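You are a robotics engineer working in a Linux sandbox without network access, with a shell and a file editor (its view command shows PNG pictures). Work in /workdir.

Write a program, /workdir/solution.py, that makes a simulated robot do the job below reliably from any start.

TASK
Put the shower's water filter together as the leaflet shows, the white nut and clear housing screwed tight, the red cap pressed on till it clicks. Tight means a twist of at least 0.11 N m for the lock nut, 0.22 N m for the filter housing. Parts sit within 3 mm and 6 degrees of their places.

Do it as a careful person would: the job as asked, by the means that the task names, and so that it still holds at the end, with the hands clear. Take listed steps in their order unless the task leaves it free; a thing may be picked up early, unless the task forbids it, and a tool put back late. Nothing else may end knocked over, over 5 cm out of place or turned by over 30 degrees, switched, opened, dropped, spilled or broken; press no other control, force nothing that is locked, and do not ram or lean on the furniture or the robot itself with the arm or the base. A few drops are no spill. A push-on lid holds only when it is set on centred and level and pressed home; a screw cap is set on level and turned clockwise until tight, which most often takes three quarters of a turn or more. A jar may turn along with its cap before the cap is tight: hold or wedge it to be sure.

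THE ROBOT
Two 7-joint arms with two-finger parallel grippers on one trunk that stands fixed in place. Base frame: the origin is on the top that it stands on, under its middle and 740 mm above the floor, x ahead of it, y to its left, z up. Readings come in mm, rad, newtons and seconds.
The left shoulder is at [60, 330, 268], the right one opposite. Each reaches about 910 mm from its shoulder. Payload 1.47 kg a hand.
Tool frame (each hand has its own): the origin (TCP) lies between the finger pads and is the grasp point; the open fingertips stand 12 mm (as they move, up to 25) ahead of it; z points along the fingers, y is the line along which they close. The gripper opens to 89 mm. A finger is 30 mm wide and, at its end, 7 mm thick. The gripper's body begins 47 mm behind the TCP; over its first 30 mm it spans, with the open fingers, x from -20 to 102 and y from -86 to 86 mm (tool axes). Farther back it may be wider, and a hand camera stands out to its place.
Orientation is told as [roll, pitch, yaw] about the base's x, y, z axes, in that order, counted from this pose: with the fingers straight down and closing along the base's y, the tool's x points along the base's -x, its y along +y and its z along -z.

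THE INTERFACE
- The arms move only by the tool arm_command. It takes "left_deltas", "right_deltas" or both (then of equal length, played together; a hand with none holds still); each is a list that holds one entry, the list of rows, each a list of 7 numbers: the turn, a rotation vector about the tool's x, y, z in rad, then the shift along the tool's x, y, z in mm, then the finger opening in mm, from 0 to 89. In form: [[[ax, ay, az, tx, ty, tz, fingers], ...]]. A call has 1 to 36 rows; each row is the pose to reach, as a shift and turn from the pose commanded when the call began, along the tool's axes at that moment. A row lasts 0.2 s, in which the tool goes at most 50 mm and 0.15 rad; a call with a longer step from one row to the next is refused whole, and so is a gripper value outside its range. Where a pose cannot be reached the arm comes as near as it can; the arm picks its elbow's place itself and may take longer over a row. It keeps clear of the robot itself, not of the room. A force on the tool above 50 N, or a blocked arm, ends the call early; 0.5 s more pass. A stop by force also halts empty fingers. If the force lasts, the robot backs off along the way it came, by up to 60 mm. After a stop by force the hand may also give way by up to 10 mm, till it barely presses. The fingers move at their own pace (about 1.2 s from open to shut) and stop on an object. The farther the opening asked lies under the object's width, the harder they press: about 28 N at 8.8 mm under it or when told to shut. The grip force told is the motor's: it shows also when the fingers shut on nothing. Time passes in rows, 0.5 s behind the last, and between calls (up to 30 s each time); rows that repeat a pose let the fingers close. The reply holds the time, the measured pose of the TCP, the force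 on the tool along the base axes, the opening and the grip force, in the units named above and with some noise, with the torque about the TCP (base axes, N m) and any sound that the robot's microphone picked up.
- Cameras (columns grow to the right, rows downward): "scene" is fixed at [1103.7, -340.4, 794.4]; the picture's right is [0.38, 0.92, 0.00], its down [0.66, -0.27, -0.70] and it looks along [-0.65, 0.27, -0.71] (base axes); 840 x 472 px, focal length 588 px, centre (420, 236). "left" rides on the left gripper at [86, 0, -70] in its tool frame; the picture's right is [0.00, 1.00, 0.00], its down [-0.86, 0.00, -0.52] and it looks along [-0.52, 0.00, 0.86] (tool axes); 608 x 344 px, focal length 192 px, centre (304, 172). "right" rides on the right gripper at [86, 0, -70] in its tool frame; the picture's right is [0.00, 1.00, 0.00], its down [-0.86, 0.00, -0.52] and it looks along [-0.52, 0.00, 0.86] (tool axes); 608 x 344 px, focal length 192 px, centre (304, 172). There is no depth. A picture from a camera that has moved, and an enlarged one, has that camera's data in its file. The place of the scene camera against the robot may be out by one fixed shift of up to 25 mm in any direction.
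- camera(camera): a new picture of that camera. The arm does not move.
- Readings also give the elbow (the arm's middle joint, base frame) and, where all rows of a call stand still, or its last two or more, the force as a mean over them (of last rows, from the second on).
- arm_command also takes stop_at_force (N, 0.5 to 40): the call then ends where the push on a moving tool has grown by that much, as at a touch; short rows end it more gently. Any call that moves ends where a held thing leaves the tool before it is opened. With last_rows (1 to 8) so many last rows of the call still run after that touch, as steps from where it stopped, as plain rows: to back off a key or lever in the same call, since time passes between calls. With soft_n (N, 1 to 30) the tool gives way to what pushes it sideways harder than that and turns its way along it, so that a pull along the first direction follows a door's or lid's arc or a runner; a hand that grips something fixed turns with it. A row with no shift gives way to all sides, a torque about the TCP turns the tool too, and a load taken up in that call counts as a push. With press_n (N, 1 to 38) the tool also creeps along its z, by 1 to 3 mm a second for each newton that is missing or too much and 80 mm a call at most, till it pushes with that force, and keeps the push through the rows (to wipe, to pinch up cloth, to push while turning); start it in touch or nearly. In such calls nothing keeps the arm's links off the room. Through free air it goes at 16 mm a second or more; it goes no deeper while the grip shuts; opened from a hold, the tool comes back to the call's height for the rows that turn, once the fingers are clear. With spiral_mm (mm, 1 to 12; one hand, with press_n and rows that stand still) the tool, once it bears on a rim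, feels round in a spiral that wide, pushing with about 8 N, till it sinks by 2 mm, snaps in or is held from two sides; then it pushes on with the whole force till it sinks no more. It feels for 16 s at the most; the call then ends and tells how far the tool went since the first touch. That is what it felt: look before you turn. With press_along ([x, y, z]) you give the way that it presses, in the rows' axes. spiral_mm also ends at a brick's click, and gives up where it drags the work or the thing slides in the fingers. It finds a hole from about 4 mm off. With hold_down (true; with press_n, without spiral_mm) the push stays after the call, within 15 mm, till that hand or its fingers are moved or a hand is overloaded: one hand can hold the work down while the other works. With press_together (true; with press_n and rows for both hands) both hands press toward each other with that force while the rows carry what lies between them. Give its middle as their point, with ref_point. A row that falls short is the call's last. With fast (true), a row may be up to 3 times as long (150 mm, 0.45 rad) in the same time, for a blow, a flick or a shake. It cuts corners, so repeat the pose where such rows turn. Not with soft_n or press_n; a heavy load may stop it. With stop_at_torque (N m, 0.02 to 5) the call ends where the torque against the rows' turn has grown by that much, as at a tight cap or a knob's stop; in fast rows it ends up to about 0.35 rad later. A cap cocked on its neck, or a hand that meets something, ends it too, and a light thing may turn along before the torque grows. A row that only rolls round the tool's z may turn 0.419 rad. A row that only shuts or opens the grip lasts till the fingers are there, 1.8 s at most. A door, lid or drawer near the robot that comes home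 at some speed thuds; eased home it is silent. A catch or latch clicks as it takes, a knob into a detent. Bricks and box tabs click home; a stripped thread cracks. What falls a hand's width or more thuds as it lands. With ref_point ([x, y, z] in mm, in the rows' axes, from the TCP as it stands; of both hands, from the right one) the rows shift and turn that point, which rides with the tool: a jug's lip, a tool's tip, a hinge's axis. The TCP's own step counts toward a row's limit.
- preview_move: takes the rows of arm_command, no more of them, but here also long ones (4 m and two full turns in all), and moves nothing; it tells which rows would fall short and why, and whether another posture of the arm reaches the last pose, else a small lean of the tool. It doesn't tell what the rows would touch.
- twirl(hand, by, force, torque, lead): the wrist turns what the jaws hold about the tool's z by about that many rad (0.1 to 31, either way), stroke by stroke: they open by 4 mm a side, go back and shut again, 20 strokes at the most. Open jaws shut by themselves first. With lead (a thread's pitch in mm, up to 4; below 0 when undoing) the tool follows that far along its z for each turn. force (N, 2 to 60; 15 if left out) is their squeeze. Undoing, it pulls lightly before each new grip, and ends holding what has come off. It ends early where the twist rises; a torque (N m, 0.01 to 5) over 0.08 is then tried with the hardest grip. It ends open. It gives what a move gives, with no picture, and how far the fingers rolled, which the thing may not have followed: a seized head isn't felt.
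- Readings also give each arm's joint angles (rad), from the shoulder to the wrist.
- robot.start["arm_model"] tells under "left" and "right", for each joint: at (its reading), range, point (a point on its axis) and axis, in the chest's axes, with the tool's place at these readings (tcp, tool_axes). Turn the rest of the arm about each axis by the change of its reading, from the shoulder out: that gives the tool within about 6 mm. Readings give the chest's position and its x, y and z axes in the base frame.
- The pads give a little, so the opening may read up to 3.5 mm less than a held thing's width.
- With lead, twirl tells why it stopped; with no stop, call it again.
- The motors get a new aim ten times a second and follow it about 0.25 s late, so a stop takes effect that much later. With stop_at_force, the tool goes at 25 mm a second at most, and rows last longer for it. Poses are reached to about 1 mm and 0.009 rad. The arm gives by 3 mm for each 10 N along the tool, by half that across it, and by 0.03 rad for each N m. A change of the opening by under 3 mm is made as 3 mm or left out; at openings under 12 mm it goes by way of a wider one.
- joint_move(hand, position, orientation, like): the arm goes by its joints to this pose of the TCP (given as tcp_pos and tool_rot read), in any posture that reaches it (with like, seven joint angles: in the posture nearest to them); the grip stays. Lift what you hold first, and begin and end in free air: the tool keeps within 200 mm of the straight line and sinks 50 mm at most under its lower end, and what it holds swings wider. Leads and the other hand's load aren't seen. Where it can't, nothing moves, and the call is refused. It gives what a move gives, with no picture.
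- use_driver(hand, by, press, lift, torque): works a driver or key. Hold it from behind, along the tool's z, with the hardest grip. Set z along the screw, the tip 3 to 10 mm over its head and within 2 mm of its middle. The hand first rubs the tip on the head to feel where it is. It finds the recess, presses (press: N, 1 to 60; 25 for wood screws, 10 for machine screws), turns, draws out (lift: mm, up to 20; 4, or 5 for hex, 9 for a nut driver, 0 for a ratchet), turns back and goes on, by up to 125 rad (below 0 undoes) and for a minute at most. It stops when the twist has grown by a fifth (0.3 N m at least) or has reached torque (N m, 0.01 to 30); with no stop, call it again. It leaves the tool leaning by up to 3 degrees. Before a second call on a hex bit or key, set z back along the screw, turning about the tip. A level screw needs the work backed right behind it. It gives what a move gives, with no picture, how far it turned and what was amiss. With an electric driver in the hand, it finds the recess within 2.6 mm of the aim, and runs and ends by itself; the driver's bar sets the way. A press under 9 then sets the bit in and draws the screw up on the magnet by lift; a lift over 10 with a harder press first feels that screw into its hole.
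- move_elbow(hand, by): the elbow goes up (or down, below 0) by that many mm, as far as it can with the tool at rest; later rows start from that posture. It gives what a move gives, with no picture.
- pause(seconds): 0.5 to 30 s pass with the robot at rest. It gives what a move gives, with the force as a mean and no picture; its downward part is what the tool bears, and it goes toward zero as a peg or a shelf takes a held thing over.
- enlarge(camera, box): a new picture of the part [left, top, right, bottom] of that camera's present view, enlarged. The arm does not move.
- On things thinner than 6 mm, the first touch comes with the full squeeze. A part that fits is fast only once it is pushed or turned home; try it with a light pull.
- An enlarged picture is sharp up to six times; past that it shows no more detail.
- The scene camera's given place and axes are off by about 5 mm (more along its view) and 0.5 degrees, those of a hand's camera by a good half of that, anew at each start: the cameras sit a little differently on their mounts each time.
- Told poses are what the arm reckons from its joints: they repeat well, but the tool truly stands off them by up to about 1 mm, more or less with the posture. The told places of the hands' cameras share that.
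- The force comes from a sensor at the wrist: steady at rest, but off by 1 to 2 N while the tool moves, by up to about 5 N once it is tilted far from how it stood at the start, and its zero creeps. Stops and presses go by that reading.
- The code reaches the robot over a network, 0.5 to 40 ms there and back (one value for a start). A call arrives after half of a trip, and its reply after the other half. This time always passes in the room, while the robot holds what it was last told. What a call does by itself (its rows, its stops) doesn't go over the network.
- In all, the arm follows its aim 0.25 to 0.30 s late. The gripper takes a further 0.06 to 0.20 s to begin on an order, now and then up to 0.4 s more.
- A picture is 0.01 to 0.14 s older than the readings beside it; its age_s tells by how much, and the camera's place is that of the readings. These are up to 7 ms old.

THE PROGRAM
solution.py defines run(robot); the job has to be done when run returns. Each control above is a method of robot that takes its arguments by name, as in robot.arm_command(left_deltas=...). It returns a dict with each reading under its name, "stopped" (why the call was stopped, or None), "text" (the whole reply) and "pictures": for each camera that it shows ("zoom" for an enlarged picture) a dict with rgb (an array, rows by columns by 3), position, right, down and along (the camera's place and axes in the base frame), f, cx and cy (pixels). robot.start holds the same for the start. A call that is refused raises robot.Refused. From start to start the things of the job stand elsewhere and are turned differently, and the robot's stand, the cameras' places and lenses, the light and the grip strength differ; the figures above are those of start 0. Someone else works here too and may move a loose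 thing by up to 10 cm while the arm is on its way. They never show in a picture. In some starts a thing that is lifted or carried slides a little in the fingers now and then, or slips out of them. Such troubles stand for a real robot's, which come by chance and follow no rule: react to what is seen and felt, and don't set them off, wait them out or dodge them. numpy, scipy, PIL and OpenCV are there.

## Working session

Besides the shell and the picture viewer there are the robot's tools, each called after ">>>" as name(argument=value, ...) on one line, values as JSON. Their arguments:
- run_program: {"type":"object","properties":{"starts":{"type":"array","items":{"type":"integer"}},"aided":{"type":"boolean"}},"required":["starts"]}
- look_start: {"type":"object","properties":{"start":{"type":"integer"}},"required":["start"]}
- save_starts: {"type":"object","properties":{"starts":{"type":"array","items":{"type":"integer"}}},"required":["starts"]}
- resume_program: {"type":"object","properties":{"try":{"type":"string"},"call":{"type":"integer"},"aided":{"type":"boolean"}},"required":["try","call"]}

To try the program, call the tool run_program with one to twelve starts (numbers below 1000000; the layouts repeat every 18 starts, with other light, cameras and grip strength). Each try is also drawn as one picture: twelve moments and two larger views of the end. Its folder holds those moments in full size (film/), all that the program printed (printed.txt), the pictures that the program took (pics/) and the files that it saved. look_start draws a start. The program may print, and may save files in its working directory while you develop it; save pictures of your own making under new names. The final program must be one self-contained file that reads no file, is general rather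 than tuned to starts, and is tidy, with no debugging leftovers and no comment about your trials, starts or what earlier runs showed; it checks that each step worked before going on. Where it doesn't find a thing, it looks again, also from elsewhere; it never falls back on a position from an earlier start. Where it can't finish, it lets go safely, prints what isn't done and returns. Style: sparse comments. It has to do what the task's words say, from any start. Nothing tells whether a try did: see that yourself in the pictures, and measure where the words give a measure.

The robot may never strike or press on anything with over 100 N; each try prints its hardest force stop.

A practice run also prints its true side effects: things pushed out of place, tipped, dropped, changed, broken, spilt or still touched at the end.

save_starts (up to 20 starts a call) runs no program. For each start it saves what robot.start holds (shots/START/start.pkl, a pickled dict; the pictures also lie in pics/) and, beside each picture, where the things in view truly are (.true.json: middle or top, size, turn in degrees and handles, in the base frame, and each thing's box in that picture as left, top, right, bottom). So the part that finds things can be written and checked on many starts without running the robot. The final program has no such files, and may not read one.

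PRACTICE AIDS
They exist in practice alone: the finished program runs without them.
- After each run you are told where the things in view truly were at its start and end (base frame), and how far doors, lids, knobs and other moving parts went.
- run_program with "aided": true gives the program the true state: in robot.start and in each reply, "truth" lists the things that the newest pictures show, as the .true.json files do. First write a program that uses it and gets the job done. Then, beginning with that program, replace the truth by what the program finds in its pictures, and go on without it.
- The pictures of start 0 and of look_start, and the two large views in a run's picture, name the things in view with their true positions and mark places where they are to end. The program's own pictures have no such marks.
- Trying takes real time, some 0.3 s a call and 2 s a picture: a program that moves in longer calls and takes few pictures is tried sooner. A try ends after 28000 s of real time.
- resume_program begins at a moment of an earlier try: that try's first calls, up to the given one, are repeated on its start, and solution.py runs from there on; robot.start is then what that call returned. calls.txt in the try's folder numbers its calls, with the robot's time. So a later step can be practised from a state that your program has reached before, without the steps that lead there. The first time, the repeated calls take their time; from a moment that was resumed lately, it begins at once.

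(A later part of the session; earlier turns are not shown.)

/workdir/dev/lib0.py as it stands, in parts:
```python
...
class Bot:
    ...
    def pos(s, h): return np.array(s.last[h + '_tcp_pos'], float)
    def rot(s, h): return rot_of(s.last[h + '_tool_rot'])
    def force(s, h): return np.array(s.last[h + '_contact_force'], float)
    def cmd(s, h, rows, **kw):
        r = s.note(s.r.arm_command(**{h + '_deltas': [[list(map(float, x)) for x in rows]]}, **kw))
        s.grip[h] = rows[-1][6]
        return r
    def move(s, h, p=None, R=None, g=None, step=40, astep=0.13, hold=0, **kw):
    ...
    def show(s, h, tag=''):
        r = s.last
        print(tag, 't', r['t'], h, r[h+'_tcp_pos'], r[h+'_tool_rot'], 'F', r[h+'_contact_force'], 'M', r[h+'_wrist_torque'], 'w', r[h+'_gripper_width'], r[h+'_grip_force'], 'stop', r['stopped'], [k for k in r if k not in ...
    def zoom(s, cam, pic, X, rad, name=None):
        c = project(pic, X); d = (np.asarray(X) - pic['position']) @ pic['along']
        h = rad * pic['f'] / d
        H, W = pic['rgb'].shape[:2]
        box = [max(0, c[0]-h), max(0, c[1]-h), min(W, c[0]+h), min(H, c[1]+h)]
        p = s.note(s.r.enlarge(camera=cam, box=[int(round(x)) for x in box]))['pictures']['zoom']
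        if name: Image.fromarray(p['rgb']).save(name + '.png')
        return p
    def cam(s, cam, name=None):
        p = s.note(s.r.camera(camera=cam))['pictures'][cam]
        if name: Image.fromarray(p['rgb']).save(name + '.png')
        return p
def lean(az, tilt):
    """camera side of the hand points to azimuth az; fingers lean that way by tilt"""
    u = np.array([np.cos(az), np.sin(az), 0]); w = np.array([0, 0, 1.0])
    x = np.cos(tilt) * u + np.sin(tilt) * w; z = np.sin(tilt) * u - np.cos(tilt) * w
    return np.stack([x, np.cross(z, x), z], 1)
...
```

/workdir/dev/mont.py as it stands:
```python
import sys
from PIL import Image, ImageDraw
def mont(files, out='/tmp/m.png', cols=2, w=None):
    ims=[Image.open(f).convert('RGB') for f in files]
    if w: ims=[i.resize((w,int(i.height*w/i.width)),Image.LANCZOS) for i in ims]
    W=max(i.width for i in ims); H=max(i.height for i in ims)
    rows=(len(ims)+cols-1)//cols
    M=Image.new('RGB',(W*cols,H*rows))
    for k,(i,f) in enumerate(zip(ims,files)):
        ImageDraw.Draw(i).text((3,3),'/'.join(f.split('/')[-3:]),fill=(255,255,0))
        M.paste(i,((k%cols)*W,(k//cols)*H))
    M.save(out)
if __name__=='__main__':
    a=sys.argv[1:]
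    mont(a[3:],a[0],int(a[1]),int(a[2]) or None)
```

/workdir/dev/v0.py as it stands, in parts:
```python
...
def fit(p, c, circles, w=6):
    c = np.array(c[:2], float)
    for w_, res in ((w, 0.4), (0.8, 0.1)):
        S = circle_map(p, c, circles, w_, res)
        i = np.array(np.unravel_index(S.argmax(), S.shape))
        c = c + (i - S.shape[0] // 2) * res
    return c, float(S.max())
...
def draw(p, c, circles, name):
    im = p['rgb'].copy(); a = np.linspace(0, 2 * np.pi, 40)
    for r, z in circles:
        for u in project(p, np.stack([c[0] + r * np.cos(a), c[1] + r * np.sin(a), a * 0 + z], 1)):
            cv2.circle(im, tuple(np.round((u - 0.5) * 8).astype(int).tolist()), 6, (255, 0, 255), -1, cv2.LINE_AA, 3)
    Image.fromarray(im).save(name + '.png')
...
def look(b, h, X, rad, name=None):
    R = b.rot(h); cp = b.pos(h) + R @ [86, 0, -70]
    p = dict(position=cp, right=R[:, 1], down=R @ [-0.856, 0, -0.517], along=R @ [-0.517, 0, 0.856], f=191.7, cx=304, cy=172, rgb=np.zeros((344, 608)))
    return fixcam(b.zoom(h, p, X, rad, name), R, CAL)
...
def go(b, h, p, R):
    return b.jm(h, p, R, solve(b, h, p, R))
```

>>> resume_program(try="011_start3", call=156, aided=true)

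```text
start 3: the program ran to its end; ended at 321 s after 33 calls; force stops 0; side effects: filter pad is still touched; filter nut is still touched; picture: runs/012_start3/film.png
truly, at the start (base frame, mm): water filter base middle [460.0, -146.0, 69.0], turned 72.0 degrees; sealing ring middle [660.0, -216.0, 14.0], turned 90.0 degrees; steel strainer middle [325.0, -140.0, 9.0], turned 90.0 degrees; gold cartridge middle [199.0, -300.0, 10.0], turned -11.0 degrees; orange cartridge middle [250.0, -140.0, 14.0], turned 90.0 degrees; black cartridge middle [325.0, -220.0, 14.0], turned 90.0 degrees; sediment pad middle [118.0, -75.0, 5.0], turned 72.0 degrees; lock nut middle [635.0, -135.0, 12.0], turned 90.0 degrees; filter housing middle [772.0, -160.0, 73.0], turned 90.0 degrees; dust cap middle [698.0, -135.0, 12.0], turned 90.0 degrees; small red t-shirt middle [296.0, 146.0, 11.0], its own corners (two of the hem, then the upper outer ends) [[269.0, 255.0, 12.0], [343.0, 255.0, 8.0], [362.0, 176.0, 9.0], [231.0, 174.0, 11.0]], the middle of its top edge [291.0, 258.0, 8.0], 27% lying open; filter leaflet middle [650.0, 124.0, 133.0], turned 12.0 degrees; filter layer tray middle [250.0, -180.0, 7.0], turned 0.0 degrees
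truly, at the end (base frame, mm): water filter base middle [472.0, -143.0, 68.0], turned 11.0 degrees; sealing ring middle [473.0, -143.0, 27.0], turned 31.0 degrees; steel strainer middle [472.0, -143.0, 47.0], turned 129.0 degrees; gold cartridge middle [472.0, -143.0, 62.0], turned 59.0 degrees; orange cartridge middle [472.0, -143.0, 82.0], turned -111.0 degrees; black cartridge middle [472.0, -143.0, 102.0], turned -111.0 degrees; sediment pad middle [472.0, -143.0, 117.0], turned -9.0 degrees; lock nut middle [472.0, -143.0, 133.0], turned -142.0 degrees; filter housing middle [772.0, -160.0, 73.0], turned 90.0 degrees; dust cap middle [698.0, -135.0, 12.0], turned 90.0 degrees; filter layer tray middle [250.0, -180.0, 7.0], turned 0.0 degrees; filter housing tray middle [710.0, -180.0, 7.0], turned 0.0 degrees; filter leaflet middle [650.0, 124.0, 133.0], turned 12.0 degrees; small red t-shirt middle [296.0, 146.0, 11.0], its own corners (two of the hem, then the upper outer ends) [[269.0, 255.0, 12.0], [343.0, 255.0, 8.0], [362.0, 176.0, 9.0], [231.0, 174.0, 11.0]], the middle of its top edge [291.0, 258.0, 8.0], 27% lying open
 [-0.05, 0.26, 0.0] w 28.8 22.9  [] 
 t 298.8 r [465.1, -143.7, 147.2] [0.002, 0.009, -2.498] F [-1.1, 0.6, 1.5] M [0.01, 0.02, 0.03] w 28.8 22.5 stopped in row 3 (right hand): the torque grew by the amount asked; th [] 
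    ('lock n', [466.0, -143.0, 134.0], -93.0, 0) ('water ', [466.0, -143.0, 69.0], 23.0, 0)
stopped in row 3 (right hand): the torque grew by the amount asked; the commanded pose is now the measured one
 t 300.4 r [467.9, -142.7, 147.3] [0.0, 0.012, -2.558] F [-4.4, -1.9, 19.2] M [-0.13, 0.33, 0.05] w 28.8 23.6  [] 
 t 302.0 r [468.0, -142.6, 147.3] [0.002, 0.016, -2.618] F [-5.8, -0.5, 21.1] M [0.02, 0.27, 0.05] w 28.8 22.6  [] 
 t 303.5 r [468.4, -142.3, 147.3] [0.0, 0.019, -2.679] F [-4.3, 0.1, 20.3] M [-0.33, 0.18, 0.04] w 28.8 23.0  [] 
    ('lock n', [470.0, -141.0, 133.0], -104.0, 0) ('water ', [470.0, -141.0, 68.0], 19.0, 0)
 t 305.1 r [468.5, -141.9, 147.3] [0.002, 0.019, -2.739] F [-2.9, 1.6, 17.7] M [-0.18, 0.16, 0.05] w 28.8 23.4  [] 
 t 306.7 r [469.4, -141.8, 147.4] [0.0, 0.017, -2.799] F [-4.3, 0.7, 21.7] M [-0.26, 0.12, 0.05] w 28.8 22.8  [] 
 t 308.3 r [469.5, -141.6, 147.4] [0.0, 0.018, -2.86] F [-2.4, 0.2, 21.6] M [-0.26, 0.16, 0.05] w 28.8 22.6  [] 
    ('lock n', [471.0, -141.0, 133.0], -114.0, 0) ('water ', [471.0, -141.0, 68.0], 17.0, 0)
 t 309.9 r [469.9, -141.6, 147.3] [0.0, 0.019, -2.92] F [-2.8, 0.6, 21.0] M [-0.29, 0.08, 0.06] w 28.8 22.9  [] 
 t 311.4 r [469.8, -141.8, 147.3] [0.0, 0.019, -2.981] F [-0.9, 1.2, 20.3] M [-0.18, 0.14, 0.05] w 28.8 23.0  [] 
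 t 313.0 r [469.9, -141.9, 147.3] [-0.002, 0.021, -3.037] F [-1.0, 1.4, 19.9] M [-0.21, 0.14, 0.06] w 28.8 23.0  [] 
    ('lock n', [471.0, -141.0, 133.0], -124.0, 0) ('water ', [471.0, -141.0, 68.0], 15.0, 0)
 t 314.6 r [470.1, -142.2, 147.4] [-0.002, 0.023, -3.098] F [1.5, 1.7, 18.0] M [-0.32, 0.18, 0.06] w 28.8 22.8  [] 
 t 316.1 r [470.4, -142.4, 147.4] [-0.002, 0.021, 3.121] F [-0.5, 0.5, 19.4] M [-0.34, 0.13, 0.07] w 28.8 23.2  [] 
 t 317.7 r [470.3, -142.6, 147.4] [-0.004, 0.022, 3.067] F [-0.3, 0.5, 20.5] M [-0.43, 0.25, 0.07] w 28.8 22.8  [] 
    ('lock n', [472.0, -142.0, 133.0], -134.0, 0) ('water ', [472.0, -142.0, 68.0], 13.0, 0)
 t 319.3 r [470.6, -142.5, 147.4] [-0.003, 0.021, 3.002] F [-0.3, 0.0, 20.0] M [-0.25, 0.21, 0.08] w 28.8 22.8  [] 
 t 320.9 r [470.8, -143.2, 147.2] [-0.005, 0.022, 2.943] F [0.0, 0.0, 20.6] M [-0.46, 0.31, 0.06] w 28.8 22.9  [] 
    ('lock n', [472.0, -143.0, 133.0], -142.0, 0) ('water ', [472.0, -143.0, 68.0], 11.0, 0)
```

```bash
cd /workdir; head -14 runs/012_start3/printed.txt | cut -c1-190
```

```text
    ('lock n', [465.0, -143.0, 135.0], 81.0, 0) ('water ', [465.0, -143.0, 69.0], 18.0, 0)
 t 284.4 r [462.6, -145.0, 152.6] [0.003, 0.007, -2.856] F [-0.4, 0.4, -0.4] M [-0.07, -0.06, 0.01] w 38.9 0.2  [] 
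[2.793, -3.142] 2.159 0.154
 t 285.5 r [462.6, -144.8, 152.7] [0.003, 0.007, -2.857] F [-0.7, 1.1, -0.1] M [-0.08, -0.07, 0.01] w 28.4 23.3  [] 
 t 286.9 r [464.3, -144.1, 152.9] [0.004, 0.014, -2.857] F [-3.8, -0.1, 12.0] M [-0.08, 0.03, 0.0] w 28.4 22.4  [] 
 t 291.2 r [466.6, -143.5, 150.3] [-0.005, -0.019, 0.518] F [1.8, 2.0, 10.4] M [-0.16, 0.06, 0.03] w 27.7 23.2  ['right hand out of reach, approached as far as the arm can'] 
    ('lock n', [467.0, -144.0, 134.0], -79.0, 0) ('water ', [467.0, -143.0, 69.0], 15.0, 0)
 t 292.6 r [466.6, -143.6, 150.3] [-0.005, -0.019, 0.518] F [0.4, 0.4, -0.5] M [-0.06, 0.07, 0.01] w 40.0 0.0  [] 
 t 295.0 r [465.0, -144.1, 145.7] [0.004, 0.01, -2.262] F [0.8, 1.5, 6.4] M [-0.03, -0.06, 0.01] w 40.7 1.5  [] 
[3.491, -2.618] 3.06 -0.447
 t 296.4 r [465.5, -144.4, 147.7] [0.004, 0.01, -2.262] F [0.5, 0.6, 8.3] M [-0.06, 0.19, -0.02] w 28.8 23.1  [] 
 t 297.7 r [465.7, -144.3, 147.7] [0.004, 0.01, -2.262] F [-1.0, 0.0, 11.7] M [-0.05, 0.26, 0.0] w 28.8 22.9  [] 
 t 298.8 r [465.1, -143.7, 147.2] [0.002, 0.009, -2.498] F [-1.1, 0.6, 1.5] M [0.01, 0.02, 0.03] w 28.8 22.5 stopped in row 3 (right hand): the torque grew by the amount asked; th [] 
    ('lock n', [466.0, -143.0, 134.0], -93.0, 0) ('water ', [466.0, -143.0, 69.0], 23.0, 0)
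```

```bash
cd /workdir; cat >> dev/v0.py <<'EOF'
def T(b, n):
    t = b.T[n]; return n[:6], t['centre'], t['yaw'], t['tilt']
def turn(b, h, a, g, step=0.4, hold=0, lead=0, **kw):
    n = int(np.ceil(abs(a) / step))
    rows = [[0, 0, a * k / n, 0, 0, lead * a / 6.283 * k / n, g] for k in range(1, n + 1)]
    return b.cmd(h, rows + [rows[-1]] * hold, **kw)
def azim(R): return np.arctan2(R[1, 0], R[0, 0])
def wrap(a): return (a + np.pi) % (2 * np.pi) - np.pi
EOF
cat > dev/e8.py <<'EOF'
def run(robot):
    b = Bot(robot); sc = b.cam('scene'); h = 'right'; n = 'lock nut'
    b.grip[h] = 0
    def tr():
        b.cam('scene'); print('   ', T(b, n), T(b, 'water filter base'))
    P = b.pos(h); az0 = azim(b.rot(h)); a0 = 1.5
    b.cmd(h, [[0, 0, 0, 0, 0, 0, 0]] * 3, press_n=5); b.show(h)
    r = turn(b, h, a0, 0, step=0.3, press_n=5); b.show(h); tr()
    tot = a0
    for k in range(14):
        b.move(h, g=38)
        z = P[2] - tot / 6.283 * 2
        turn(b, h, -3.0, 38)
        b.move(h, np.r_[P[:2], z + 4], lean(az0 + 1.5, 0)); b.move(h, np.r_[P[:2], z], lean(az0 + 1.5, 0)); b.show(h, 'back')
        b.move(h, g=0)
        b.cmd(h, [[0, 0, 0, 0, 0, 0, 0]] * 3, press_n=8); b.show(h, 'press')
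        r = turn(b, h, 3.0, 0, step=0.25, press_n=8, stop_at_torque=0.06); b.show(h, 'turn'); tr()
        tot += 3.0
        if r['stopped']: break
    for k in range(6):
        r = turn(b, h, 0.12, 0, step=0.04, hold=0, press_n=20); b.show(h)
        tr()
EOF
cat dev/lib0.py dev/v0.py dev/e8.py > solution.py
```

```text
(no output)
```

>>> resume_program(try="011_start3", call=152, aided=true)

```text
start 3: the program ran to its end; ended at 316 s after 96 calls; force stops 0; side effects: filter pad is still touched; filter nut is still touched; picture: runs/013_start3/film.png
truly, at the start (base frame, mm): water filter base middle [460.0, -146.0, 69.0], turned 72.0 degrees; sealing ring middle [660.0, -216.0, 14.0], turned 90.0 degrees; steel strainer middle [325.0, -140.0, 9.0], turned 90.0 degrees; gold cartridge middle [199.0, -300.0, 10.0], turned -11.0 degrees; orange cartridge middle [250.0, -140.0, 14.0], turned 90.0 degrees; black cartridge middle [325.0, -220.0, 14.0], turned 90.0 degrees; sediment pad middle [118.0, -75.0, 5.0], turned 72.0 degrees; lock nut middle [635.0, -135.0, 12.0], turned 90.0 degrees; filter housing middle [772.0, -160.0, 73.0], turned 90.0 degrees; dust cap middle [698.0, -135.0, 12.0], turned 90.0 degrees; small red t-shirt middle [296.0, 146.0, 11.0], its own corners (two of the hem, then the upper outer ends) [[269.0, 255.0, 12.0], [343.0, 255.0, 8.0], [362.0, 176.0, 9.0], [231.0, 174.0, 11.0]], the middle of its top edge [291.0, 258.0, 8.0], 27% lying open; filter leaflet middle [650.0, 124.0, 133.0], turned 12.0 degrees; filter layer tray middle [250.0, -180.0, 7.0], turned 0.0 degrees
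truly, at the end (base frame, mm): water filter base middle [472.0, -147.0, 68.0], turned -2.0 degrees; sealing ring middle [473.0, -147.0, 27.0], turned 18.0 degrees; steel strainer middle [472.0, -146.0, 47.0], turned 119.0 degrees; gold cartridge middle [472.0, -146.0, 62.0], turned 53.0 degrees; orange cartridge middle [472.0, -146.0, 82.0], turned 83.0 degrees; black cartridge middle [472.0, -146.0, 102.0], turned 82.0 degrees; sediment pad middle [473.0, -146.0, 117.0], turned 165.0 degrees; lock nut middle [472.0, -147.0, 132.0], turned 52.0 degrees; filter housing middle [772.0, -160.0, 73.0], turned 90.0 degrees; dust cap middle [698.0, -135.0, 12.0], turned 90.0 degrees; filter layer tray middle [250.0, -180.0, 7.0], turned 0.0 degrees; filter housing tray middle [710.0, -180.0, 7.0], turned 0.0 degrees; filter leaflet middle [650.0, 124.0, 133.0], turned 12.0 degrees; small red t-shirt middle [296.0, 146.0, 11.0], its own corners (two of the hem, then the upper outer ends) [[269.0, 255.0, 12.0], [343.0, 255.0, 8.0], [362.0, 176.0, 9.0], [231.0, 174.0, 11.0]], the middle of its top edge [291.0, 258.0, 8.0], 27% lying open
.4] [0.002, 0.007, -1.345] F [-3.8, -1.3, 9.1] M [-0.07, 0.16, 0.01] w 29.2 23.1  [] 
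turn t 283.7 r [466.4, -141.3, 153.4] [-0.014, -0.007, 1.935] F [1.7, 3.3, 8.7] M [0.08, -0.11, 0.03] w 28.8 23.0  [] 
    ('lock n', [468.0, -144.0, 135.0], 26.0, 2) ('water ', [470.0, -142.0, 70.0], 25.0, 2)
back t 289.0 r [462.7, -144.3, 153.6] [0.002, 0.0, -1.341] F [-0.1, 0.1, -0.1] M [-0.01, -0.01, 0.01] w 38.2 0.1  [] 
press t 291.5 r [464.8, -144.1, 153.3] [0.009, 0.002, -1.341] F [1.8, 1.0, 7.3] M [-0.07, -0.03, 0.01] w 28.1 23.0  [] 
turn t 296.5 r [465.2, -142.0, 152.6] [-0.012, 0.003, 1.941] F [2.2, 3.4, 7.1] M [0.01, -0.15, 0.02] w 28.1 22.9  [] 
    ('lock n', [468.0, -146.0, 134.0], -139.0, 1) ('water ', [469.0, -145.0, 69.0], 26.0, 1)
back t 301.9 r [463.6, -144.3, 154.6] [0.007, -0.004, -1.344] F [0.2, 0.8, -0.2] M [-0.1, -0.09, 0.01] w 38.2 0.5  [] 
press t 304.2 r [465.5, -143.4, 154.4] [0.021, -0.002, -1.346] F [1.6, 0.5, 6.2] M [0.02, -0.24, 0.0] w 31.0 22.8  [] 
turn t 308.4 r [465.5, -143.4, 147.5] [-0.002, 0.006, 2.492] F [-1.5, 1.1, 1.6] M [-0.1, 0.09, -0.02] w 28.8 23.1 stopped in row 11 (right hand): the torque grew by the amount asked; t [] 
    ('lock n', [469.0, -145.0, 133.0], 93.0, 0) ('water ', [469.0, -145.0, 69.0], 8.0, 0)
 t 309.6 r [468.8, -142.6, 147.1] [-0.007, 0.009, 2.382] F [-5.5, -1.2, 20.0] M [-0.4, 0.38, 0.05] w 28.8 22.9  [] 
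    ('lock n', [472.0, -145.0, 133.0], 86.0, 0) ('water ', [472.0, -145.0, 68.0], 5.0, 0)
 t 310.8 r [469.2, -142.2, 147.1] [-0.009, 0.012, 2.262] F [-4.1, -0.1, 18.7] M [-0.21, 0.33, 0.07] w 28.8 22.8  [] 
    ('lock n', [472.0, -145.0, 133.0], 79.0, 0) ('water ', [472.0, -145.0, 68.0], 5.0, 0)
 t 312.0 r [469.8, -142.0, 147.3] [-0.007, 0.008, 2.145] F [-3.7, 0.1, 20.1] M [-0.4, 0.33, 0.09] w 28.8 22.3  [] 
    ('lock n', [472.0, -145.0, 133.0], 73.0, 0) ('water ', [472.0, -145.0, 68.0], 4.0, 0)
 t 313.2 r [470.3, -142.4, 147.2] [-0.009, 0.009, 2.027] F [-1.6, -1.5, 19.0] M [-0.4, 0.37, 0.14] w 28.8 22.5  [] 
    ('lock n', [473.0, -145.0, 132.0], 66.0, 0) ('water ', [473.0, -145.0, 68.0], 2.0, 0)
 t 314.4 r [470.5, -142.8, 147.2] [-0.01, 0.009, 1.902] F [-0.8, -1.5, 18.9] M [-0.45, 0.38, 0.14] w 28.8 22.4  [] 
    ('lock n', [472.0, -146.0, 132.0], 59.0, 0) ('water ', [473.0, -146.0, 68.0], 1.0, 0)
 t 315.6 r [471.1, -143.1, 147.0] [-0.011, 0.007, 1.784] F [-1.6, -2.4, 21.0] M [-0.36, 0.59, 0.11] w 28.8 23.3  [] 
    ('lock n', [472.0, -147.0, 132.0], 52.0, 0) ('water ', [472.0, -147.0, 68.0], -2.0, 0)
```

```bash
cd /workdir; cut -c1-150 runs/013_start3/printed.txt | sed 's/\[\] *$//' | awk 'NR<12 || NR>40'
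```

```text
 t 190.5 r [463.3, -143.9, 161.5] [-0.002, 0.004, -2.843] F [-2.1, -1.1, 5.9] M [0.03, 0.22, 0.03] w 27.7 23.2  
 t 192.1 r [463.2, -143.2, 160.9] [-0.005, 0.004, 1.944] F [-1.9, 0.9, 4.9] M [-0.11, 0.16, 0.02] w 27.7 22.0  
    ('lock n', [464.0, -142.0, 141.0], -69.0, 0) ('water ', [463.0, -142.0, 69.0], 69.0, 0)
back t 197.4 r [462.7, -143.6, 160.1] [-0.005, -0.002, -1.349] F [0.0, 0.1, -0.1] M [-0.03, 0.0, 0.01] w 38.2 0.0  
press t 199.7 r [463.3, -143.6, 159.8] [-0.003, -0.002, -1.347] F [-1.9, 0.0, 8.7] M [-0.09, 0.07, 0.03] w 28.4 23.1  
turn t 203.1 r [463.0, -141.8, 159.0] [0.0, -0.003, 1.939] F [-0.9, 2.8, 5.8] M [0.0, -0.04, 0.02] w 28.4 23.6  
    ('lock n', [464.0, -142.0, 141.0], 119.0, 0) ('water ', [464.0, -142.0, 69.0], 68.0, 0)
back t 208.4 r [463.1, -144.1, 159.7] [-0.002, 0.005, -1.344] F [-0.3, 0.1, -0.2] M [-0.03, -0.03, 0.02] w 37.4 0.0  
press t 210.7 r [463.9, -143.5, 159.3] [0.002, 0.005, -1.344] F [-2.6, -1.3, 8.7] M [-0.1, 0.03, 0.01] w 28.8 22.9  
turn t 214.8 r [464.7, -141.9, 158.6] [-0.007, -0.005, 1.942] F [0.1, 2.5, 6.5] M [-0.06, -0.11, 0.03] w 28.8 23.0  
    ('lock n', [466.0, -143.0, 140.0], -53.0, 1) ('water ', [466.0, -142.0, 69.0], 64.0, 1)
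press t 304.2 r [465.5, -143.4, 154.4] [0.021, -0.002, -1.346] F [1.6, 0.5, 6.2] M [0.02, -0.24, 0.0] w 31.0 22.8  
turn t 308.4 r [465.5, -143.4, 147.5] [-0.002, 0.006, 2.492] F [-1.5, 1.1, 1.6] M [-0.1, 0.09, -0.02] w 28.8 23.1 stopped in row 11 (right hand): the 
    ('lock n', [469.0, -145.0, 133.0], 93.0, 0) ('water ', [469.0, -145.0, 69.0], 8.0, 0)
 t 309.6 r [468.8, -142.6, 147.1] [-0.007, 0.009, 2.382] F [-5.5, -1.2, 20.0] M [-0.4, 0.38, 0.05] w 28.8 22.9  
    ('lock n', [472.0, -145.0, 133.0], 86.0, 0) ('water ', [472.0, -145.0, 68.0], 5.0, 0)
 t 310.8 r [469.2, -142.2, 147.1] [-0.009, 0.012, 2.262] F [-4.1, -0.1, 18.7] M [-0.21, 0.33, 0.07] w 28.8 22.8  
    ('lock n', [472.0, -145.0, 133.0], 79.0, 0) ('water ', [472.0, -145.0, 68.0], 5.0, 0)
 t 312.0 r [469.8, -142.0, 147.3] [-0.007, 0.008, 2.145] F [-3.7, 0.1, 20.1] M [-0.4, 0.33, 0.09] w 28.8 22.3  
    ('lock n', [472.0, -145.0, 133.0], 73.0, 0) ('water ', [472.0, -145.0, 68.0], 4.0, 0)
 t 313.2 r [470.3, -142.4, 147.2] [-0.009, 0.009, 2.027] F [-1.6, -1.5, 19.0] M [-0.4, 0.37, 0.14] w 28.8 22.5  
    ('lock n', [473.0, -145.0, 132.0], 66.0, 0) ('water ', [473.0, -145.0, 68.0], 2.0, 0)
 t 314.4 r [470.5, -142.8, 147.2] [-0.01, 0.009, 1.902] F [-0.8, -1.5, 18.9] M [-0.45, 0.38, 0.14] w 28.8 22.4  
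    ('lock n', [472.0, -146.0, 132.0], 59.0, 0) ('water ', [473.0, -146.0, 68.0], 1.0, 0)
 t 315.6 r [471.1, -143.1, 147.0] [-0.011, 0.007, 1.784] F [-1.6, -2.4, 21.0] M [-0.36, 0.59, 0.11] w 28.8 23.3  
    ('lock n', [472.0, -147.0, 132.0], 52.0, 0) ('water ', [472.0, -147.0, 68.0], -2.0, 0)
```

```bash
cd /workdir; for d in runs/0*; do echo $d $(stat -c %y $d/film.png 2>/dev/null| cut -c12-19) $(tail -1 $d/calls.txt 2>/dev/null); done
cat >> dev/v0.py <<'EOF'
def bear(b, h, F, g=0):
    P = b.pos(h); R = b.rot(h); f0 = b.force(h)
    for k in range(4):
        f = b.force(h) - f0
        if f[2] > F - 2.5: break
        d = np.r_[(P - b.pos(h))[:2] * 1.0, -min(2.5, (F - f[2]) * 0.25)]
        w = Rot.from_matrix(b.rot(h).T @ R).as_rotvec() * [1, 1, 0]
        b.cmd(h, [[*w, *(b.rot(h).T @ d), g]]); b.show(h, 'bear')
EOF
cat > dev/e8.py <<'EOF'
def run(robot):
    b = Bot(robot); h = 'right'; n = 'lock nut'
    b.grip[h] = 42
    def tr():
        b.cam('scene'); print('   ', T(b, n), T(b, 'water filter base'))
    P = b.pos(h); az0 = 0.3; top = 143
    turn(b, h, -wrap(azim(b.rot(h)) - az0) * -1 - 2.0, 38); b.show(h)
    def centre(top):
        C = [(6.1, top), (14.0, top), (19.45, 122), (21.05, 122)]
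        p = look(b, h, np.r_[b.pos(h)[:2], top], 25); c, s = fit(p, b.pos(h), C[:2]); print('centre', c, s); draw(p, c, C, f'c{int(top*10)}')
        return c
    for k, (a0, a) in enumerate([(2.0, 4.0), (0.9, 3.2), (2.2, 4.5), (1.0, 3.2), (2.0, 2.0)]):
        R = lean(az0 + a0, 0)
        turn(b, h, -wrap(az0 + a0 - azim(b.rot(h))) if k == 0 else -(a0 - a1), 38)
        c = centre(top)
        b.move(h, np.r_[c, top + 14.5], R); b.show(h, 'back')
        n_ = int(np.ceil(a / 0.41)); dz = min(a / 6.283 * 2, top - 138)
        rows = [[0, 0, 0, 0, 0, 0, 0]] + [[0, 0, a * i / n_, 0, 0, dz * i / n_, 0] for i in range(1, n_ + 1)]
        rows += [rows[-1], rows[-1][:6] + [38]]
        b.cmd(h, rows); b.show(h, 'turn'); top -= dz; a1 = a0 - a; tr()
    turn(b, h, -(1.0 - a1), 38)
    c = centre(top)
    b.move(h, np.r_[c, top + 14.5], lean(az0 + 1.0, 0)); b.show(h, 'back')
    b.move(h, g=0); b.show(h)
    bear(b, h, 15)
    for k in range(8):
        r = turn(b, h, 0.12, 0, step=0.04, lead=2); b.show(h)
        if k % 2: tr()
        if b.last['right_wrist_torque'][2] > 0.2: break
    tr()
EOF
cat dev/lib0.py dev/v0.py dev/e8.py > solution.py
```

```text
runs/002_start2
runs/003_start3 00:00:00 4 0.8 s enlarge
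runs/004_start3 00:00:00 44 38.6 s arm_command
runs/005_start3 00:00:00 43 84.9 s arm_command
runs/006_start3 00:00:00 88 55.5 s enlarge
runs/007_start3 00:00:00 35 44.8 s enlarge
runs/008_start3 00:00:00 34 41.8 s arm_command
runs/009_start3 00:00:00 35 39.8 s enlarge
runs/010_start3 00:00:00 133 173.8 s enlarge
runs/011_start3 00:00:00 160 382.6 s enlarge
runs/012_start3 00:00:00 189 320.9 s camera
runs/013_start3 00:00:00 248 315.6 s camera
```

>>> resume_program(try="011_start3", call=156, aided=true)

```text
start 3: the program ran to its end; ended at 334 s after 47 calls; force stops 0; side effects: filter nut is still touched; picture: runs/014_start3/film.png
truly, at the start (base frame, mm): water filter base middle [460.0, -146.0, 69.0], turned 72.0 degrees; sealing ring middle [660.0, -216.0, 14.0], turned 90.0 degrees; steel strainer middle [325.0, -140.0, 9.0], turned 90.0 degrees; gold cartridge middle [199.0, -300.0, 10.0], turned -11.0 degrees; orange cartridge middle [250.0, -140.0, 14.0], turned 90.0 degrees; black cartridge middle [325.0, -220.0, 14.0], turned 90.0 degrees; sediment pad middle [118.0, -75.0, 5.0], turned 72.0 degrees; lock nut middle [635.0, -135.0, 12.0], turned 90.0 degrees; filter housing middle [772.0, -160.0, 73.0], turned 90.0 degrees; dust cap middle [698.0, -135.0, 12.0], turned 90.0 degrees; small red t-shirt middle [296.0, 146.0, 11.0], its own corners (two of the hem, then the upper outer ends) [[269.0, 255.0, 12.0], [343.0, 255.0, 8.0], [362.0, 176.0, 9.0], [231.0, 174.0, 11.0]], the middle of its top edge [291.0, 258.0, 8.0], 27% lying open; filter leaflet middle [650.0, 124.0, 133.0], turned 12.0 degrees; filter layer tray middle [250.0, -180.0, 7.0], turned 0.0 degrees
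truly, at the end (base frame, mm): water filter base middle [464.0, -141.0, 69.0], turned -152.0 degrees; sealing ring middle [463.0, -141.0, 27.0], turned -132.0 degrees; steel strainer middle [463.0, -141.0, 47.0], turned -27.0 degrees; gold cartridge middle [463.0, -140.0, 62.0], turned -93.0 degrees; orange cartridge middle [463.0, -140.0, 82.0], turned -28.0 degrees; black cartridge middle [463.0, -140.0, 102.0], turned -29.0 degrees; sediment pad middle [464.0, -141.0, 117.0], turned 52.0 degrees; lock nut middle [464.0, -141.0, 130.0], turned 145.0 degrees; filter housing middle [772.0, -160.0, 73.0], turned 90.0 degrees; dust cap middle [698.0, -135.0, 12.0], turned 90.0 degrees; filter layer tray middle [250.0, -180.0, 7.0], turned 0.0 degrees; filter housing tray middle [710.0, -180.0, 7.0], turned 0.0 degrees; filter leaflet middle [650.0, 124.0, 133.0], turned 12.0 degrees; small red t-shirt middle [296.0, 146.0, 11.0], its own corners (two of the hem, then the upper outer ends) [[269.0, 255.0, 12.0], [343.0, 255.0, 8.0], [362.0, 176.0, 9.0], [231.0, 174.0, 11.0]], the middle of its top edge [291.0, 258.0, 8.0], 27% lying open
0.5839111804962158
back t 315.6 r [463.9, -142.7, 152.8] [-0.007, 0.002, -0.841] F [-0.4, 0.9, -0.6] M [-0.15, -0.05, 0.01] w 38.2 0.0  [] 
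turn t 318.6 r [464.2, -142.8, 152.5] [0.007, -0.002, -2.845] F [-0.4, 0.5, -0.4] M [-0.07, -0.06, 0.01] w 38.2 0.1  [] 
    ('lock n', [464.0, -142.0, 130.0], -165.0, 0) ('water ', [464.0, -142.0, 69.0], -117.0, 0)
centre [ 463.  -142.9] 0.6587826609611511
back t 320.7 r [463.0, -142.3, 152.3] [0.0, -0.004, -1.847] F [0.2, 0.3, 0.0] M [-0.05, 0.03, 0.01] w 38.2 0.1  [] 
 t 321.9 r [463.2, -142.4, 152.5] [0.0, -0.004, -1.847] F [0.8, 0.0, 0.4] M [-0.01, -0.01, 0.0] w 28.8 23.4  [] 
bear t 322.6 r [463.7, -142.4, 152.5] [-0.002, -0.004, -1.845] F [-0.9, -1.0, 5.6] M [-0.05, 0.12, 0.03] w 28.8 22.9  [] 
bear t 323.4 r [464.0, -142.1, 152.5] [0.002, -0.004, -1.847] F [-2.2, -2.3, 9.6] M [-0.1, 0.12, 0.03] w 28.8 23.2  [] 
bear t 324.2 r [463.9, -142.2, 152.4] [0.002, -0.002, -1.847] F [-2.3, -2.2, 10.5] M [-0.05, 0.1, 0.02] w 28.8 23.0  [] 
bear t 324.9 r [463.7, -142.3, 152.3] [0.007, 0.0, -1.846] F [-0.8, -1.5, 12.8] M [-0.15, 0.03, 0.03] w 28.8 22.8  [] 
 t 326.1 r [463.8, -142.2, 152.1] [0.002, 0.002, -1.962] F [-0.9, -1.4, 12.7] M [-0.12, -0.05, 0.06] w 28.8 22.8  [] 
 t 327.3 r [463.7, -141.8, 151.7] [0.003, 0.0, -2.078] F [-1.5, -0.2, 11.1] M [-0.09, -0.02, 0.11] w 28.8 23.1  [] 
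    ('lock n', [464.0, -141.0, 130.0], -178.0, 0) ('water ', [464.0, -141.0, 69.0], -118.0, 0)
 t 328.5 r [463.8, -141.6, 151.5] [0.0, 0.002, -2.201] F [-1.5, 0.0, 11.8] M [-0.14, -0.06, 0.12] w 28.8 23.3  [] 
 t 329.6 r [463.7, -141.3, 151.2] [0.004, 0.003, -2.321] F [0.3, 0.4, 10.5] M [-0.02, -0.05, 0.13] w 28.8 22.9  [] 
    ('lock n', [464.0, -141.0, 130.0], 170.0, 0) ('water ', [464.0, -141.0, 69.0], -129.0, 0)
 t 330.8 r [463.7, -141.4, 151.1] [0.0, 0.002, -2.433] F [-0.9, 0.1, 11.2] M [-0.08, 0.01, 0.13] w 28.8 22.8  [] 
 t 332.0 r [463.3, -141.5, 151.0] [0.003, 0.003, -2.558] F [0.0, 0.5, 9.1] M [-0.09, 0.03, 0.12] w 28.8 23.1  [] 
    ('lock n', [464.0, -141.0, 130.0], 158.0, 0) ('water ', [464.0, -141.0, 69.0], -140.0, 0)
 t 333.2 r [463.2, -141.5, 150.6] [0.002, 0.002, -2.679] F [0.1, 0.3, 9.1] M [-0.05, 0.08, 0.15] w 28.8 22.3  [] 
 t 334.4 r [463.2, -141.5, 150.4] [0.0, 0.001, -2.803] F [0.8, 1.6, 8.4] M [-0.08, -0.07, 0.09] w 28.8 23.5  [] 
    ('lock n', [464.0, -141.0, 130.0], 145.0, 0) ('water ', [464.0, -141.0, 69.0], -152.0, 0)
    ('lock n', [464.0, -141.0, 130.0], 145.0, 0) ('water ', [464.0, -141.0, 69.0], -152.0, 0)
```

```bash
cd /workdir; cut -c1-150 runs/014_start3/printed.txt | sed 's/\[\] *$//' | head -18
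```

```text
 t 284.7 r [463.2, -144.8, 155.4] [0.009, -0.003, -0.836] F [0.1, 0.6, -0.2] M [-0.1, 0.01, 0.01] w 38.2 0.1  
centre [ 464.4 -143.6] 0.5731313824653625
back t 286.5 r [464.8, -143.4, 157.7] [-0.002, -0.005, -0.839] F [0.5, 0.6, -0.1] M [-0.09, 0.07, 0.0] w 38.2 0.1  
turn t 290.4 r [464.5, -143.8, 156.5] [0.0, 0.0, 1.442] F [-0.3, 0.5, 0.0] M [-0.08, -0.04, 0.01] w 38.2 0.0  
    ('lock n', [465.0, -143.0, 133.0], -148.0, 0) ('water ', [465.0, -143.0, 69.0], 8.0, 0)
centre [ 464.1 -143.1] 0.5810655355453491
back t 293.6 r [464.3, -143.5, 156.3] [-0.002, 0.0, -1.941] F [-0.3, 0.3, 0.1] M [-0.04, -0.04, 0.02] w 38.2 0.0  
turn t 297.1 r [464.1, -143.1, 155.2] [-0.002, 0.0, 1.138] F [0.0, 0.4, -0.1] M [-0.07, -0.01, 0.02] w 38.2 0.0  
    ('lock n', [465.0, -143.0, 132.0], 28.0, 0) ('water ', [465.0, -143.0, 69.0], 1.0, 0)
centre [ 464.1 -142.9] 0.5245739221572876
back t 301.1 r [464.1, -142.8, 155.1] [0.002, -0.002, -0.648] F [-0.7, 0.7, -0.6] M [-0.1, -0.11, 0.01] w 38.2 0.2  
turn t 305.1 r [464.4, -143.4, 154.5] [0.002, 0.005, 1.138] F [-0.3, 0.9, -0.2] M [-0.14, -0.05, 0.01] w 37.4 0.1  
    ('lock n', [465.0, -143.0, 131.0], 130.0, 0) ('water ', [465.0, -143.0, 69.0], -2.0, 0)
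centre [ 463.9 -143. ] 0.5803598165512085
back t 308.5 r [464.3, -143.5, 154.0] [-0.006, 0.0, -1.85] F [-0.2, 0.8, -0.3] M [-0.11, -0.03, 0.0] w 37.4 0.1  
turn t 311.9 r [463.8, -142.9, 152.4] [0.002, 0.003, 1.239] F [-0.2, 0.5, -0.7] M [-0.07, -0.02, 0.01] w 38.2 0.0  
    ('lock n', [464.0, -142.0, 130.0], -53.0, 0) ('water ', [464.0, -142.0, 69.0], -9.0, 0)
centre [ 464.  -142.7] 0.5839111804962158
```

```bash
cd /workdir; cat > dev/e9.py <<'EOF'
import pickle
def run(robot):
    b = Bot(robot); h = 'right'; n = 'filter housing'; sc = b.cam('scene'); D = []
    def tr():
        b.cam('scene'); print('   ', T(b, n), T(b, 'water filter base'), b.T['sealing ring']['foot_top_z'])
    def lk(tag, X, rad):
        p = look(b, h, X, rad, tag); D.append(dict(tag=tag, pic=p, X=X, tcp=b.pos(h), R=b.rot(h))); return p
    b.move(h, g=40); b.move(h, b.pos(h) + [0, 0, 80])
    B = np.array(b.T['water filter base']['centre']) * [1, 1, 0]
    c = np.array(b.T[n]['centre']); az = 0.2; R = lean(az, 0.7); u = np.array([np.cos(az), np.sin(az), 0])
    go(b, h, [c[0], c[1], 240], R); b.move(h, [c[0], c[1], 190], R, g=75)
    p = lk('h1', np.r_[c[:2], 130], 35); c2, s = fit(p, c, [(10.45, 142)]); print(c2, s)
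    b.move(h, np.r_[c2, 102], R, step=10, stop_at_force=4); b.show(h)
    p = lk('h2', np.r_[c[:2], 135], 25); print(fit(p, c, [(10.45, 142)]))
    b.move(h, g=0); b.show(h)
    p = lk('h3', np.r_[c[:2], 135], 25); c3, s = fit(p, c, [(10.45, 142)]); print(c3, s)
    off = np.r_[c3, 4] - b.pos(h)
    b.move(h, np.r_[c2, 260], R); b.show(h); print(T(b, n))
    b.move(h, np.r_[B[:2], 255] - u * 110, R)
    CB = [(5.3, 137), (6.1, 138), (14, 138), (19.45, 122), (21.05, 122)]
    p = lk('h4', B + [0, 0, 130], 35); B2, s = fit(p, B, CB); print(B2, s); draw(p, B2, CB, 'h4')
    X = b.pos(h) + off + [0, 0, 138]
    p = lk('h5', X, 25); c3, s = fit(p, X, [(10.45, X[2])]); print(c3 - X[:2], s)
    b.move(h, np.r_[B2, 152] - off, R); b.move(h, np.r_[B2, 142] - off, R); b.show(h); tr()
    b.move(h, np.r_[B2, 50] - off, R, step=5, stop_at_force=3); b.show(h)
    b.move(h, np.r_[B2, 30] - off, R, step=1, stop_at_force=3); b.show(h); print(b.pos(h) + off); tr()
    b.zoom('scene', sc, B + [0, 0, 90], 100, 'h6')
    b.move(h, g=75); tr()
    top = (b.pos(h) + off)[2] + 138
    b.move(h, np.r_[B2, top + 45], R); az0 = 0.3
    b.move(h, np.r_[B2, top + 45], lean(az0 + 2, 0))
    a1 = 2
    for k, (a0, a) in enumerate([(2.0, 4.5), (1.2, 3.5), (2.2, 4.5)]):
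        R = lean(az0 + a0, 0)
        if k: turn(b, h, -(a0 - a1), 68)
        p = lk(f'k{k}', np.r_[b.pos(h)[:2], top - 10], 35); c, s = fit(p, b.pos(h), [(10.45, top)]); print(c, s); draw(p, c, [(10.45, top)], f'k{k}')
        b.move(h, np.r_[c, top - 38], R, g=68); b.show(h, 'back')
        n_ = int(np.ceil(a / 0.41)); dz = a / 6.283 * 2
        rows = [[0, 0, 0, 0, 0, 0, 0]] + [[0, 0, a * i / n_, 0, 0, dz * i / n_, 0] for i in range(1, n_ + 1)]
        b.cmd(h, rows); b.show(h, 'turn'); b.move(h, g=68); a1 = a0 - a; tr(); top = b.T[n]['foot_top_z'][1]
    pickle.dump(D, open('D.pkl', 'wb'))
EOF
cat dev/lib0.py dev/v0.py dev/e9.py > solution.py
```

```text
(no output)
```

>>> resume_program(try="014_start3", call=203, aided=true)

```text
start 3: the program ran to its end; ended at 390 s after 42 calls; force stops 0; side effects: none; picture: runs/015_start3/film.png
truly, at the start (base frame, mm): water filter base middle [460.0, -146.0, 69.0], turned 72.0 degrees; sealing ring middle [660.0, -216.0, 14.0], turned 90.0 degrees; steel strainer middle [325.0, -140.0, 9.0], turned 90.0 degrees; gold cartridge middle [199.0, -300.0, 10.0], turned -11.0 degrees; orange cartridge middle [250.0, -140.0, 14.0], turned 90.0 degrees; black cartridge middle [325.0, -220.0, 14.0], turned 90.0 degrees; sediment pad middle [118.0, -75.0, 5.0], turned 72.0 degrees; lock nut middle [635.0, -135.0, 12.0], turned 90.0 degrees; filter housing middle [772.0, -160.0, 73.0], turned 90.0 degrees; dust cap middle [698.0, -135.0, 12.0], turned 90.0 degrees; small red t-shirt middle [296.0, 146.0, 11.0], its own corners (two of the hem, then the upper outer ends) [[269.0, 255.0, 12.0], [343.0, 255.0, 8.0], [362.0, 176.0, 9.0], [231.0, 174.0, 11.0]], the middle of its top edge [291.0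, 258.0, 8.0], 27% lying open; filter leaflet middle [650.0, 124.0, 133.0], turned 12.0 degrees; filter layer tray middle [250.0, -180.0, 7.0], turned 0.0 degrees
truly, at the end (base frame, mm): water filter base middle [465.0, -130.0, 69.0], turned 175.0 degrees; sealing ring middle [464.0, -129.0, 27.0], turned -165.0 degrees; steel strainer middle [465.0, -129.0, 47.0], turned -60.0 degrees; gold cartridge middle [465.0, -129.0, 62.0], turned -126.0 degrees; orange cartridge middle [465.0, -129.0, 82.0], turned -61.0 degrees; black cartridge middle [465.0, -129.0, 102.0], turned -62.0 degrees; sediment pad middle [465.0, -130.0, 117.0], turned 19.0 degrees; lock nut middle [465.0, -130.0, 130.0], turned 112.0 degrees; filter housing middle [465.0, -130.0, 105.0], turned 93.0 degrees; dust cap middle [698.0, -135.0, 12.0], turned 90.0 degrees; filter layer tray middle [250.0, -180.0, 7.0], turned 0.0 degrees; filter housing tray middle [710.0, -180.0, 7.0], turned 0.0 degrees; filter leaflet middle [650.0, 124.0, 133.0], turned 12.0 degrees; small red t-shirt middle [296.0, 146.0, 11.0], its own corners (two of the hem, then the upper outer ends) [[269.0, 255.0, 12.0], [343.0, 255.0, 8.0], [362.0, 176.0, 9.0], [231.0, 174.0, 11.0]], the middle of its top edge [291.0, 258.0, 8.0], 27% lying open
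9, -0.042, 0.298, 0.07] 1.7
[ 770.8 -160.3] 0.4876638352870941
 t 343.9 r [770.4, -160.3, 101.0] [0.0, 0.701, -2.937] F [0.3, 0.6, -0.2] M [-0.06, 0.01, -0.04] w 74.9 0.1  [] 
(array([ 770.9, -160.3]), 0.6920782923698425)
 t 346.0 r [770.5, -160.7, 101.3] [0.0, 0.701, -2.937] F [-0.2, 0.3, 0.0] M [-0.04, -0.04, -0.04] w 55.4 22.3  [] 
[ 770.8 -159.5] 0.6909435391426086
 t 347.7 r [770.8, -159.9, 260.1] [0.002, 0.697, -2.946] F [0.0, 0.6, -1.2] M [-0.06, -0.03, -0.04] w 55.4 22.6  [] 
('filter', [773.0, -159.0, 232.0], 90.0, 1)
[ 462.5 -141.5] 0.6450597047805786
[0.5 0.1] 0.6449329257011414
 t 353.0 r [461.5, -143.0, 240.0] [0.002, 0.7, -2.941] F [0.2, 0.4, -0.8] M [-0.07, 0.04, -0.03] w 55.4 22.4  [] 
    ('filter', [463.0, -142.0, 213.0], 90.0, 0) ('water ', [464.0, -141.0, 69.0], -152.0, 0) [24.0, 30.0]
 t 357.4 r [462.6, -142.3, 147.7] [0.005, 0.702, -2.938] F [0.0, 0.7, -1.6] M [-0.06, -0.05, -0.05] w 55.4 22.8  [] 
 t 360.8 r [461.7, -142.7, 135.1] [-0.003, 0.698, -2.944] F [0.0, 0.9, -2.3] M [-0.06, -0.22, -0.03] w 55.4 22.9 stopped in row 15 (right hand): the force on the tool changed by as mu [] 
[ 462.  -141.5   37.8]
    ('filter', [463.0, -141.0, 108.0], 90.0, 0) ('water ', [463.0, -141.0, 69.0], -152.0, 0) [24.0, 30.0]
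    ('filter', [463.0, -141.0, 108.0], 90.0, 0) ('water ', [463.0, -141.0, 69.0], -152.0, 0) [24.0, 30.0]
[ 462.5 -141.4] 0.6820780038833618
back t 368.8 r [463.3, -143.0, 136.8] [-0.007, -0.005, -0.836] F [0.1, 0.5, -0.5] M [-0.09, 0.01, 0.01] w 68.0 0.1  [] 
turn t 372.4 r [462.2, -142.1, 136.2] [-0.002, 0.004, 0.942] F [-0.8, 0.9, -0.4] M [-0.01, 0.06, -0.01] w 56.9 22.7  [] 
    ('filter', [462.0, -143.0, 107.0], -168.0, 0) ('water ', [462.0, -143.0, 69.0], 66.0, 0) [24.0, 30.0]
[ 462.2 -139. ] 0.20750315487384796
back t 377.1 r [462.2, -139.3, 137.2] [0.002, 0.005, -1.642] F [-0.3, 0.8, -0.1] M [-0.12, -0.06, 0.02] w 68.4 0.0  [] 
turn t 380.0 r [462.4, -139.4, 137.0] [0.005, -0.007, 1.138] F [-0.1, 1.1, -0.7] M [-0.08, -0.08, 0.0] w 56.2 22.4  [] 
    ('filter', [465.0, -135.0, 106.0], -9.0, 0) ('water ', [465.0, -135.0, 69.0], -35.0, 0) [24.0, 30.0]
[ 461.8 -132.8] 0.27657264471054077
back t 385.0 r [462.2, -132.9, 137.0] [0.0, 0.002, -0.646] F [-0.3, 0.3, -0.2] M [-0.04, -0.06, 0.0] w 67.7 0.1  [] 
turn t 388.6 r [462.4, -132.9, 135.6] [0.004, -0.007, 1.139] F [-0.1, 0.2, -0.4] M [-0.08, -0.06, -0.01] w 56.2 22.8  [] 
    ('filter', [465.0, -130.0, 105.0], 93.0, 0) ('water ', [465.0, -130.0, 69.0], 175.0, 0) [24.0, 30.0]
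```

```bash
cd /workdir; cut -c1-150 runs/015_start3/printed.txt | sed 's/\[\] *$//' | head -18;  python3 dev/mont.py /tmp/m.png 3 520 runs/015_start3/[hk][0-9].png
```

```text
jm [ 0.26  0.49 -0.03  1.65 -0.04  0.3   0.07] [0.251, 0.496, -0.019, 1.649, -0.042, 0.298, 0.07] 1.7
[ 770.8 -160.3] 0.4876638352870941
 t 343.9 r [770.4, -160.3, 101.0] [0.0, 0.701, -2.937] F [0.3, 0.6, -0.2] M [-0.06, 0.01, -0.04] w 74.9 0.1  
(array([ 770.9, -160.3]), 0.6920782923698425)
 t 346.0 r [770.5, -160.7, 101.3] [0.0, 0.701, -2.937] F [-0.2, 0.3, 0.0] M [-0.04, -0.04, -0.04] w 55.4 22.3  
[ 770.8 -159.5] 0.6909435391426086
 t 347.7 r [770.8, -159.9, 260.1] [0.002, 0.697, -2.946] F [0.0, 0.6, -1.2] M [-0.06, -0.03, -0.04] w 55.4 22.6  
('filter', [773.0, -159.0, 232.0], 90.0, 1)
[ 462.5 -141.5] 0.6450597047805786
[0.5 0.1] 0.6449329257011414
 t 353.0 r [461.5, -143.0, 240.0] [0.002, 0.7, -2.941] F [0.2, 0.4, -0.8] M [-0.07, 0.04, -0.03] w 55.4 22.4  
    ('filter', [463.0, -142.0, 213.0], 90.0, 0) ('water ', [464.0, -141.0, 69.0], -152.0, 0) [24.0, 30.0]
 t 357.4 r [462.6, -142.3, 147.7] [0.005, 0.702, -2.938] F [0.0, 0.7, -1.6] M [-0.06, -0.05, -0.05] w 55.4 22.8  
 t 360.8 r [461.7, -142.7, 135.1] [-0.003, 0.698, -2.944] F [0.0, 0.9, -2.3] M [-0.06, -0.22, -0.03] w 55.4 22.9 stopped in row 15 (right hand): the f
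[ 462.  -141.5   37.8]
    ('filter', [463.0, -141.0, 108.0], 90.0, 0) ('water ', [463.0, -141.0, 69.0], -152.0, 0) [24.0, 30.0]
    ('filter', [463.0, -141.0, 108.0], 90.0, 0) ('water ', [463.0, -141.0, 69.0], -152.0, 0) [24.0, 30.0]
[ 462.5 -141.4] 0.6820780038833618
```

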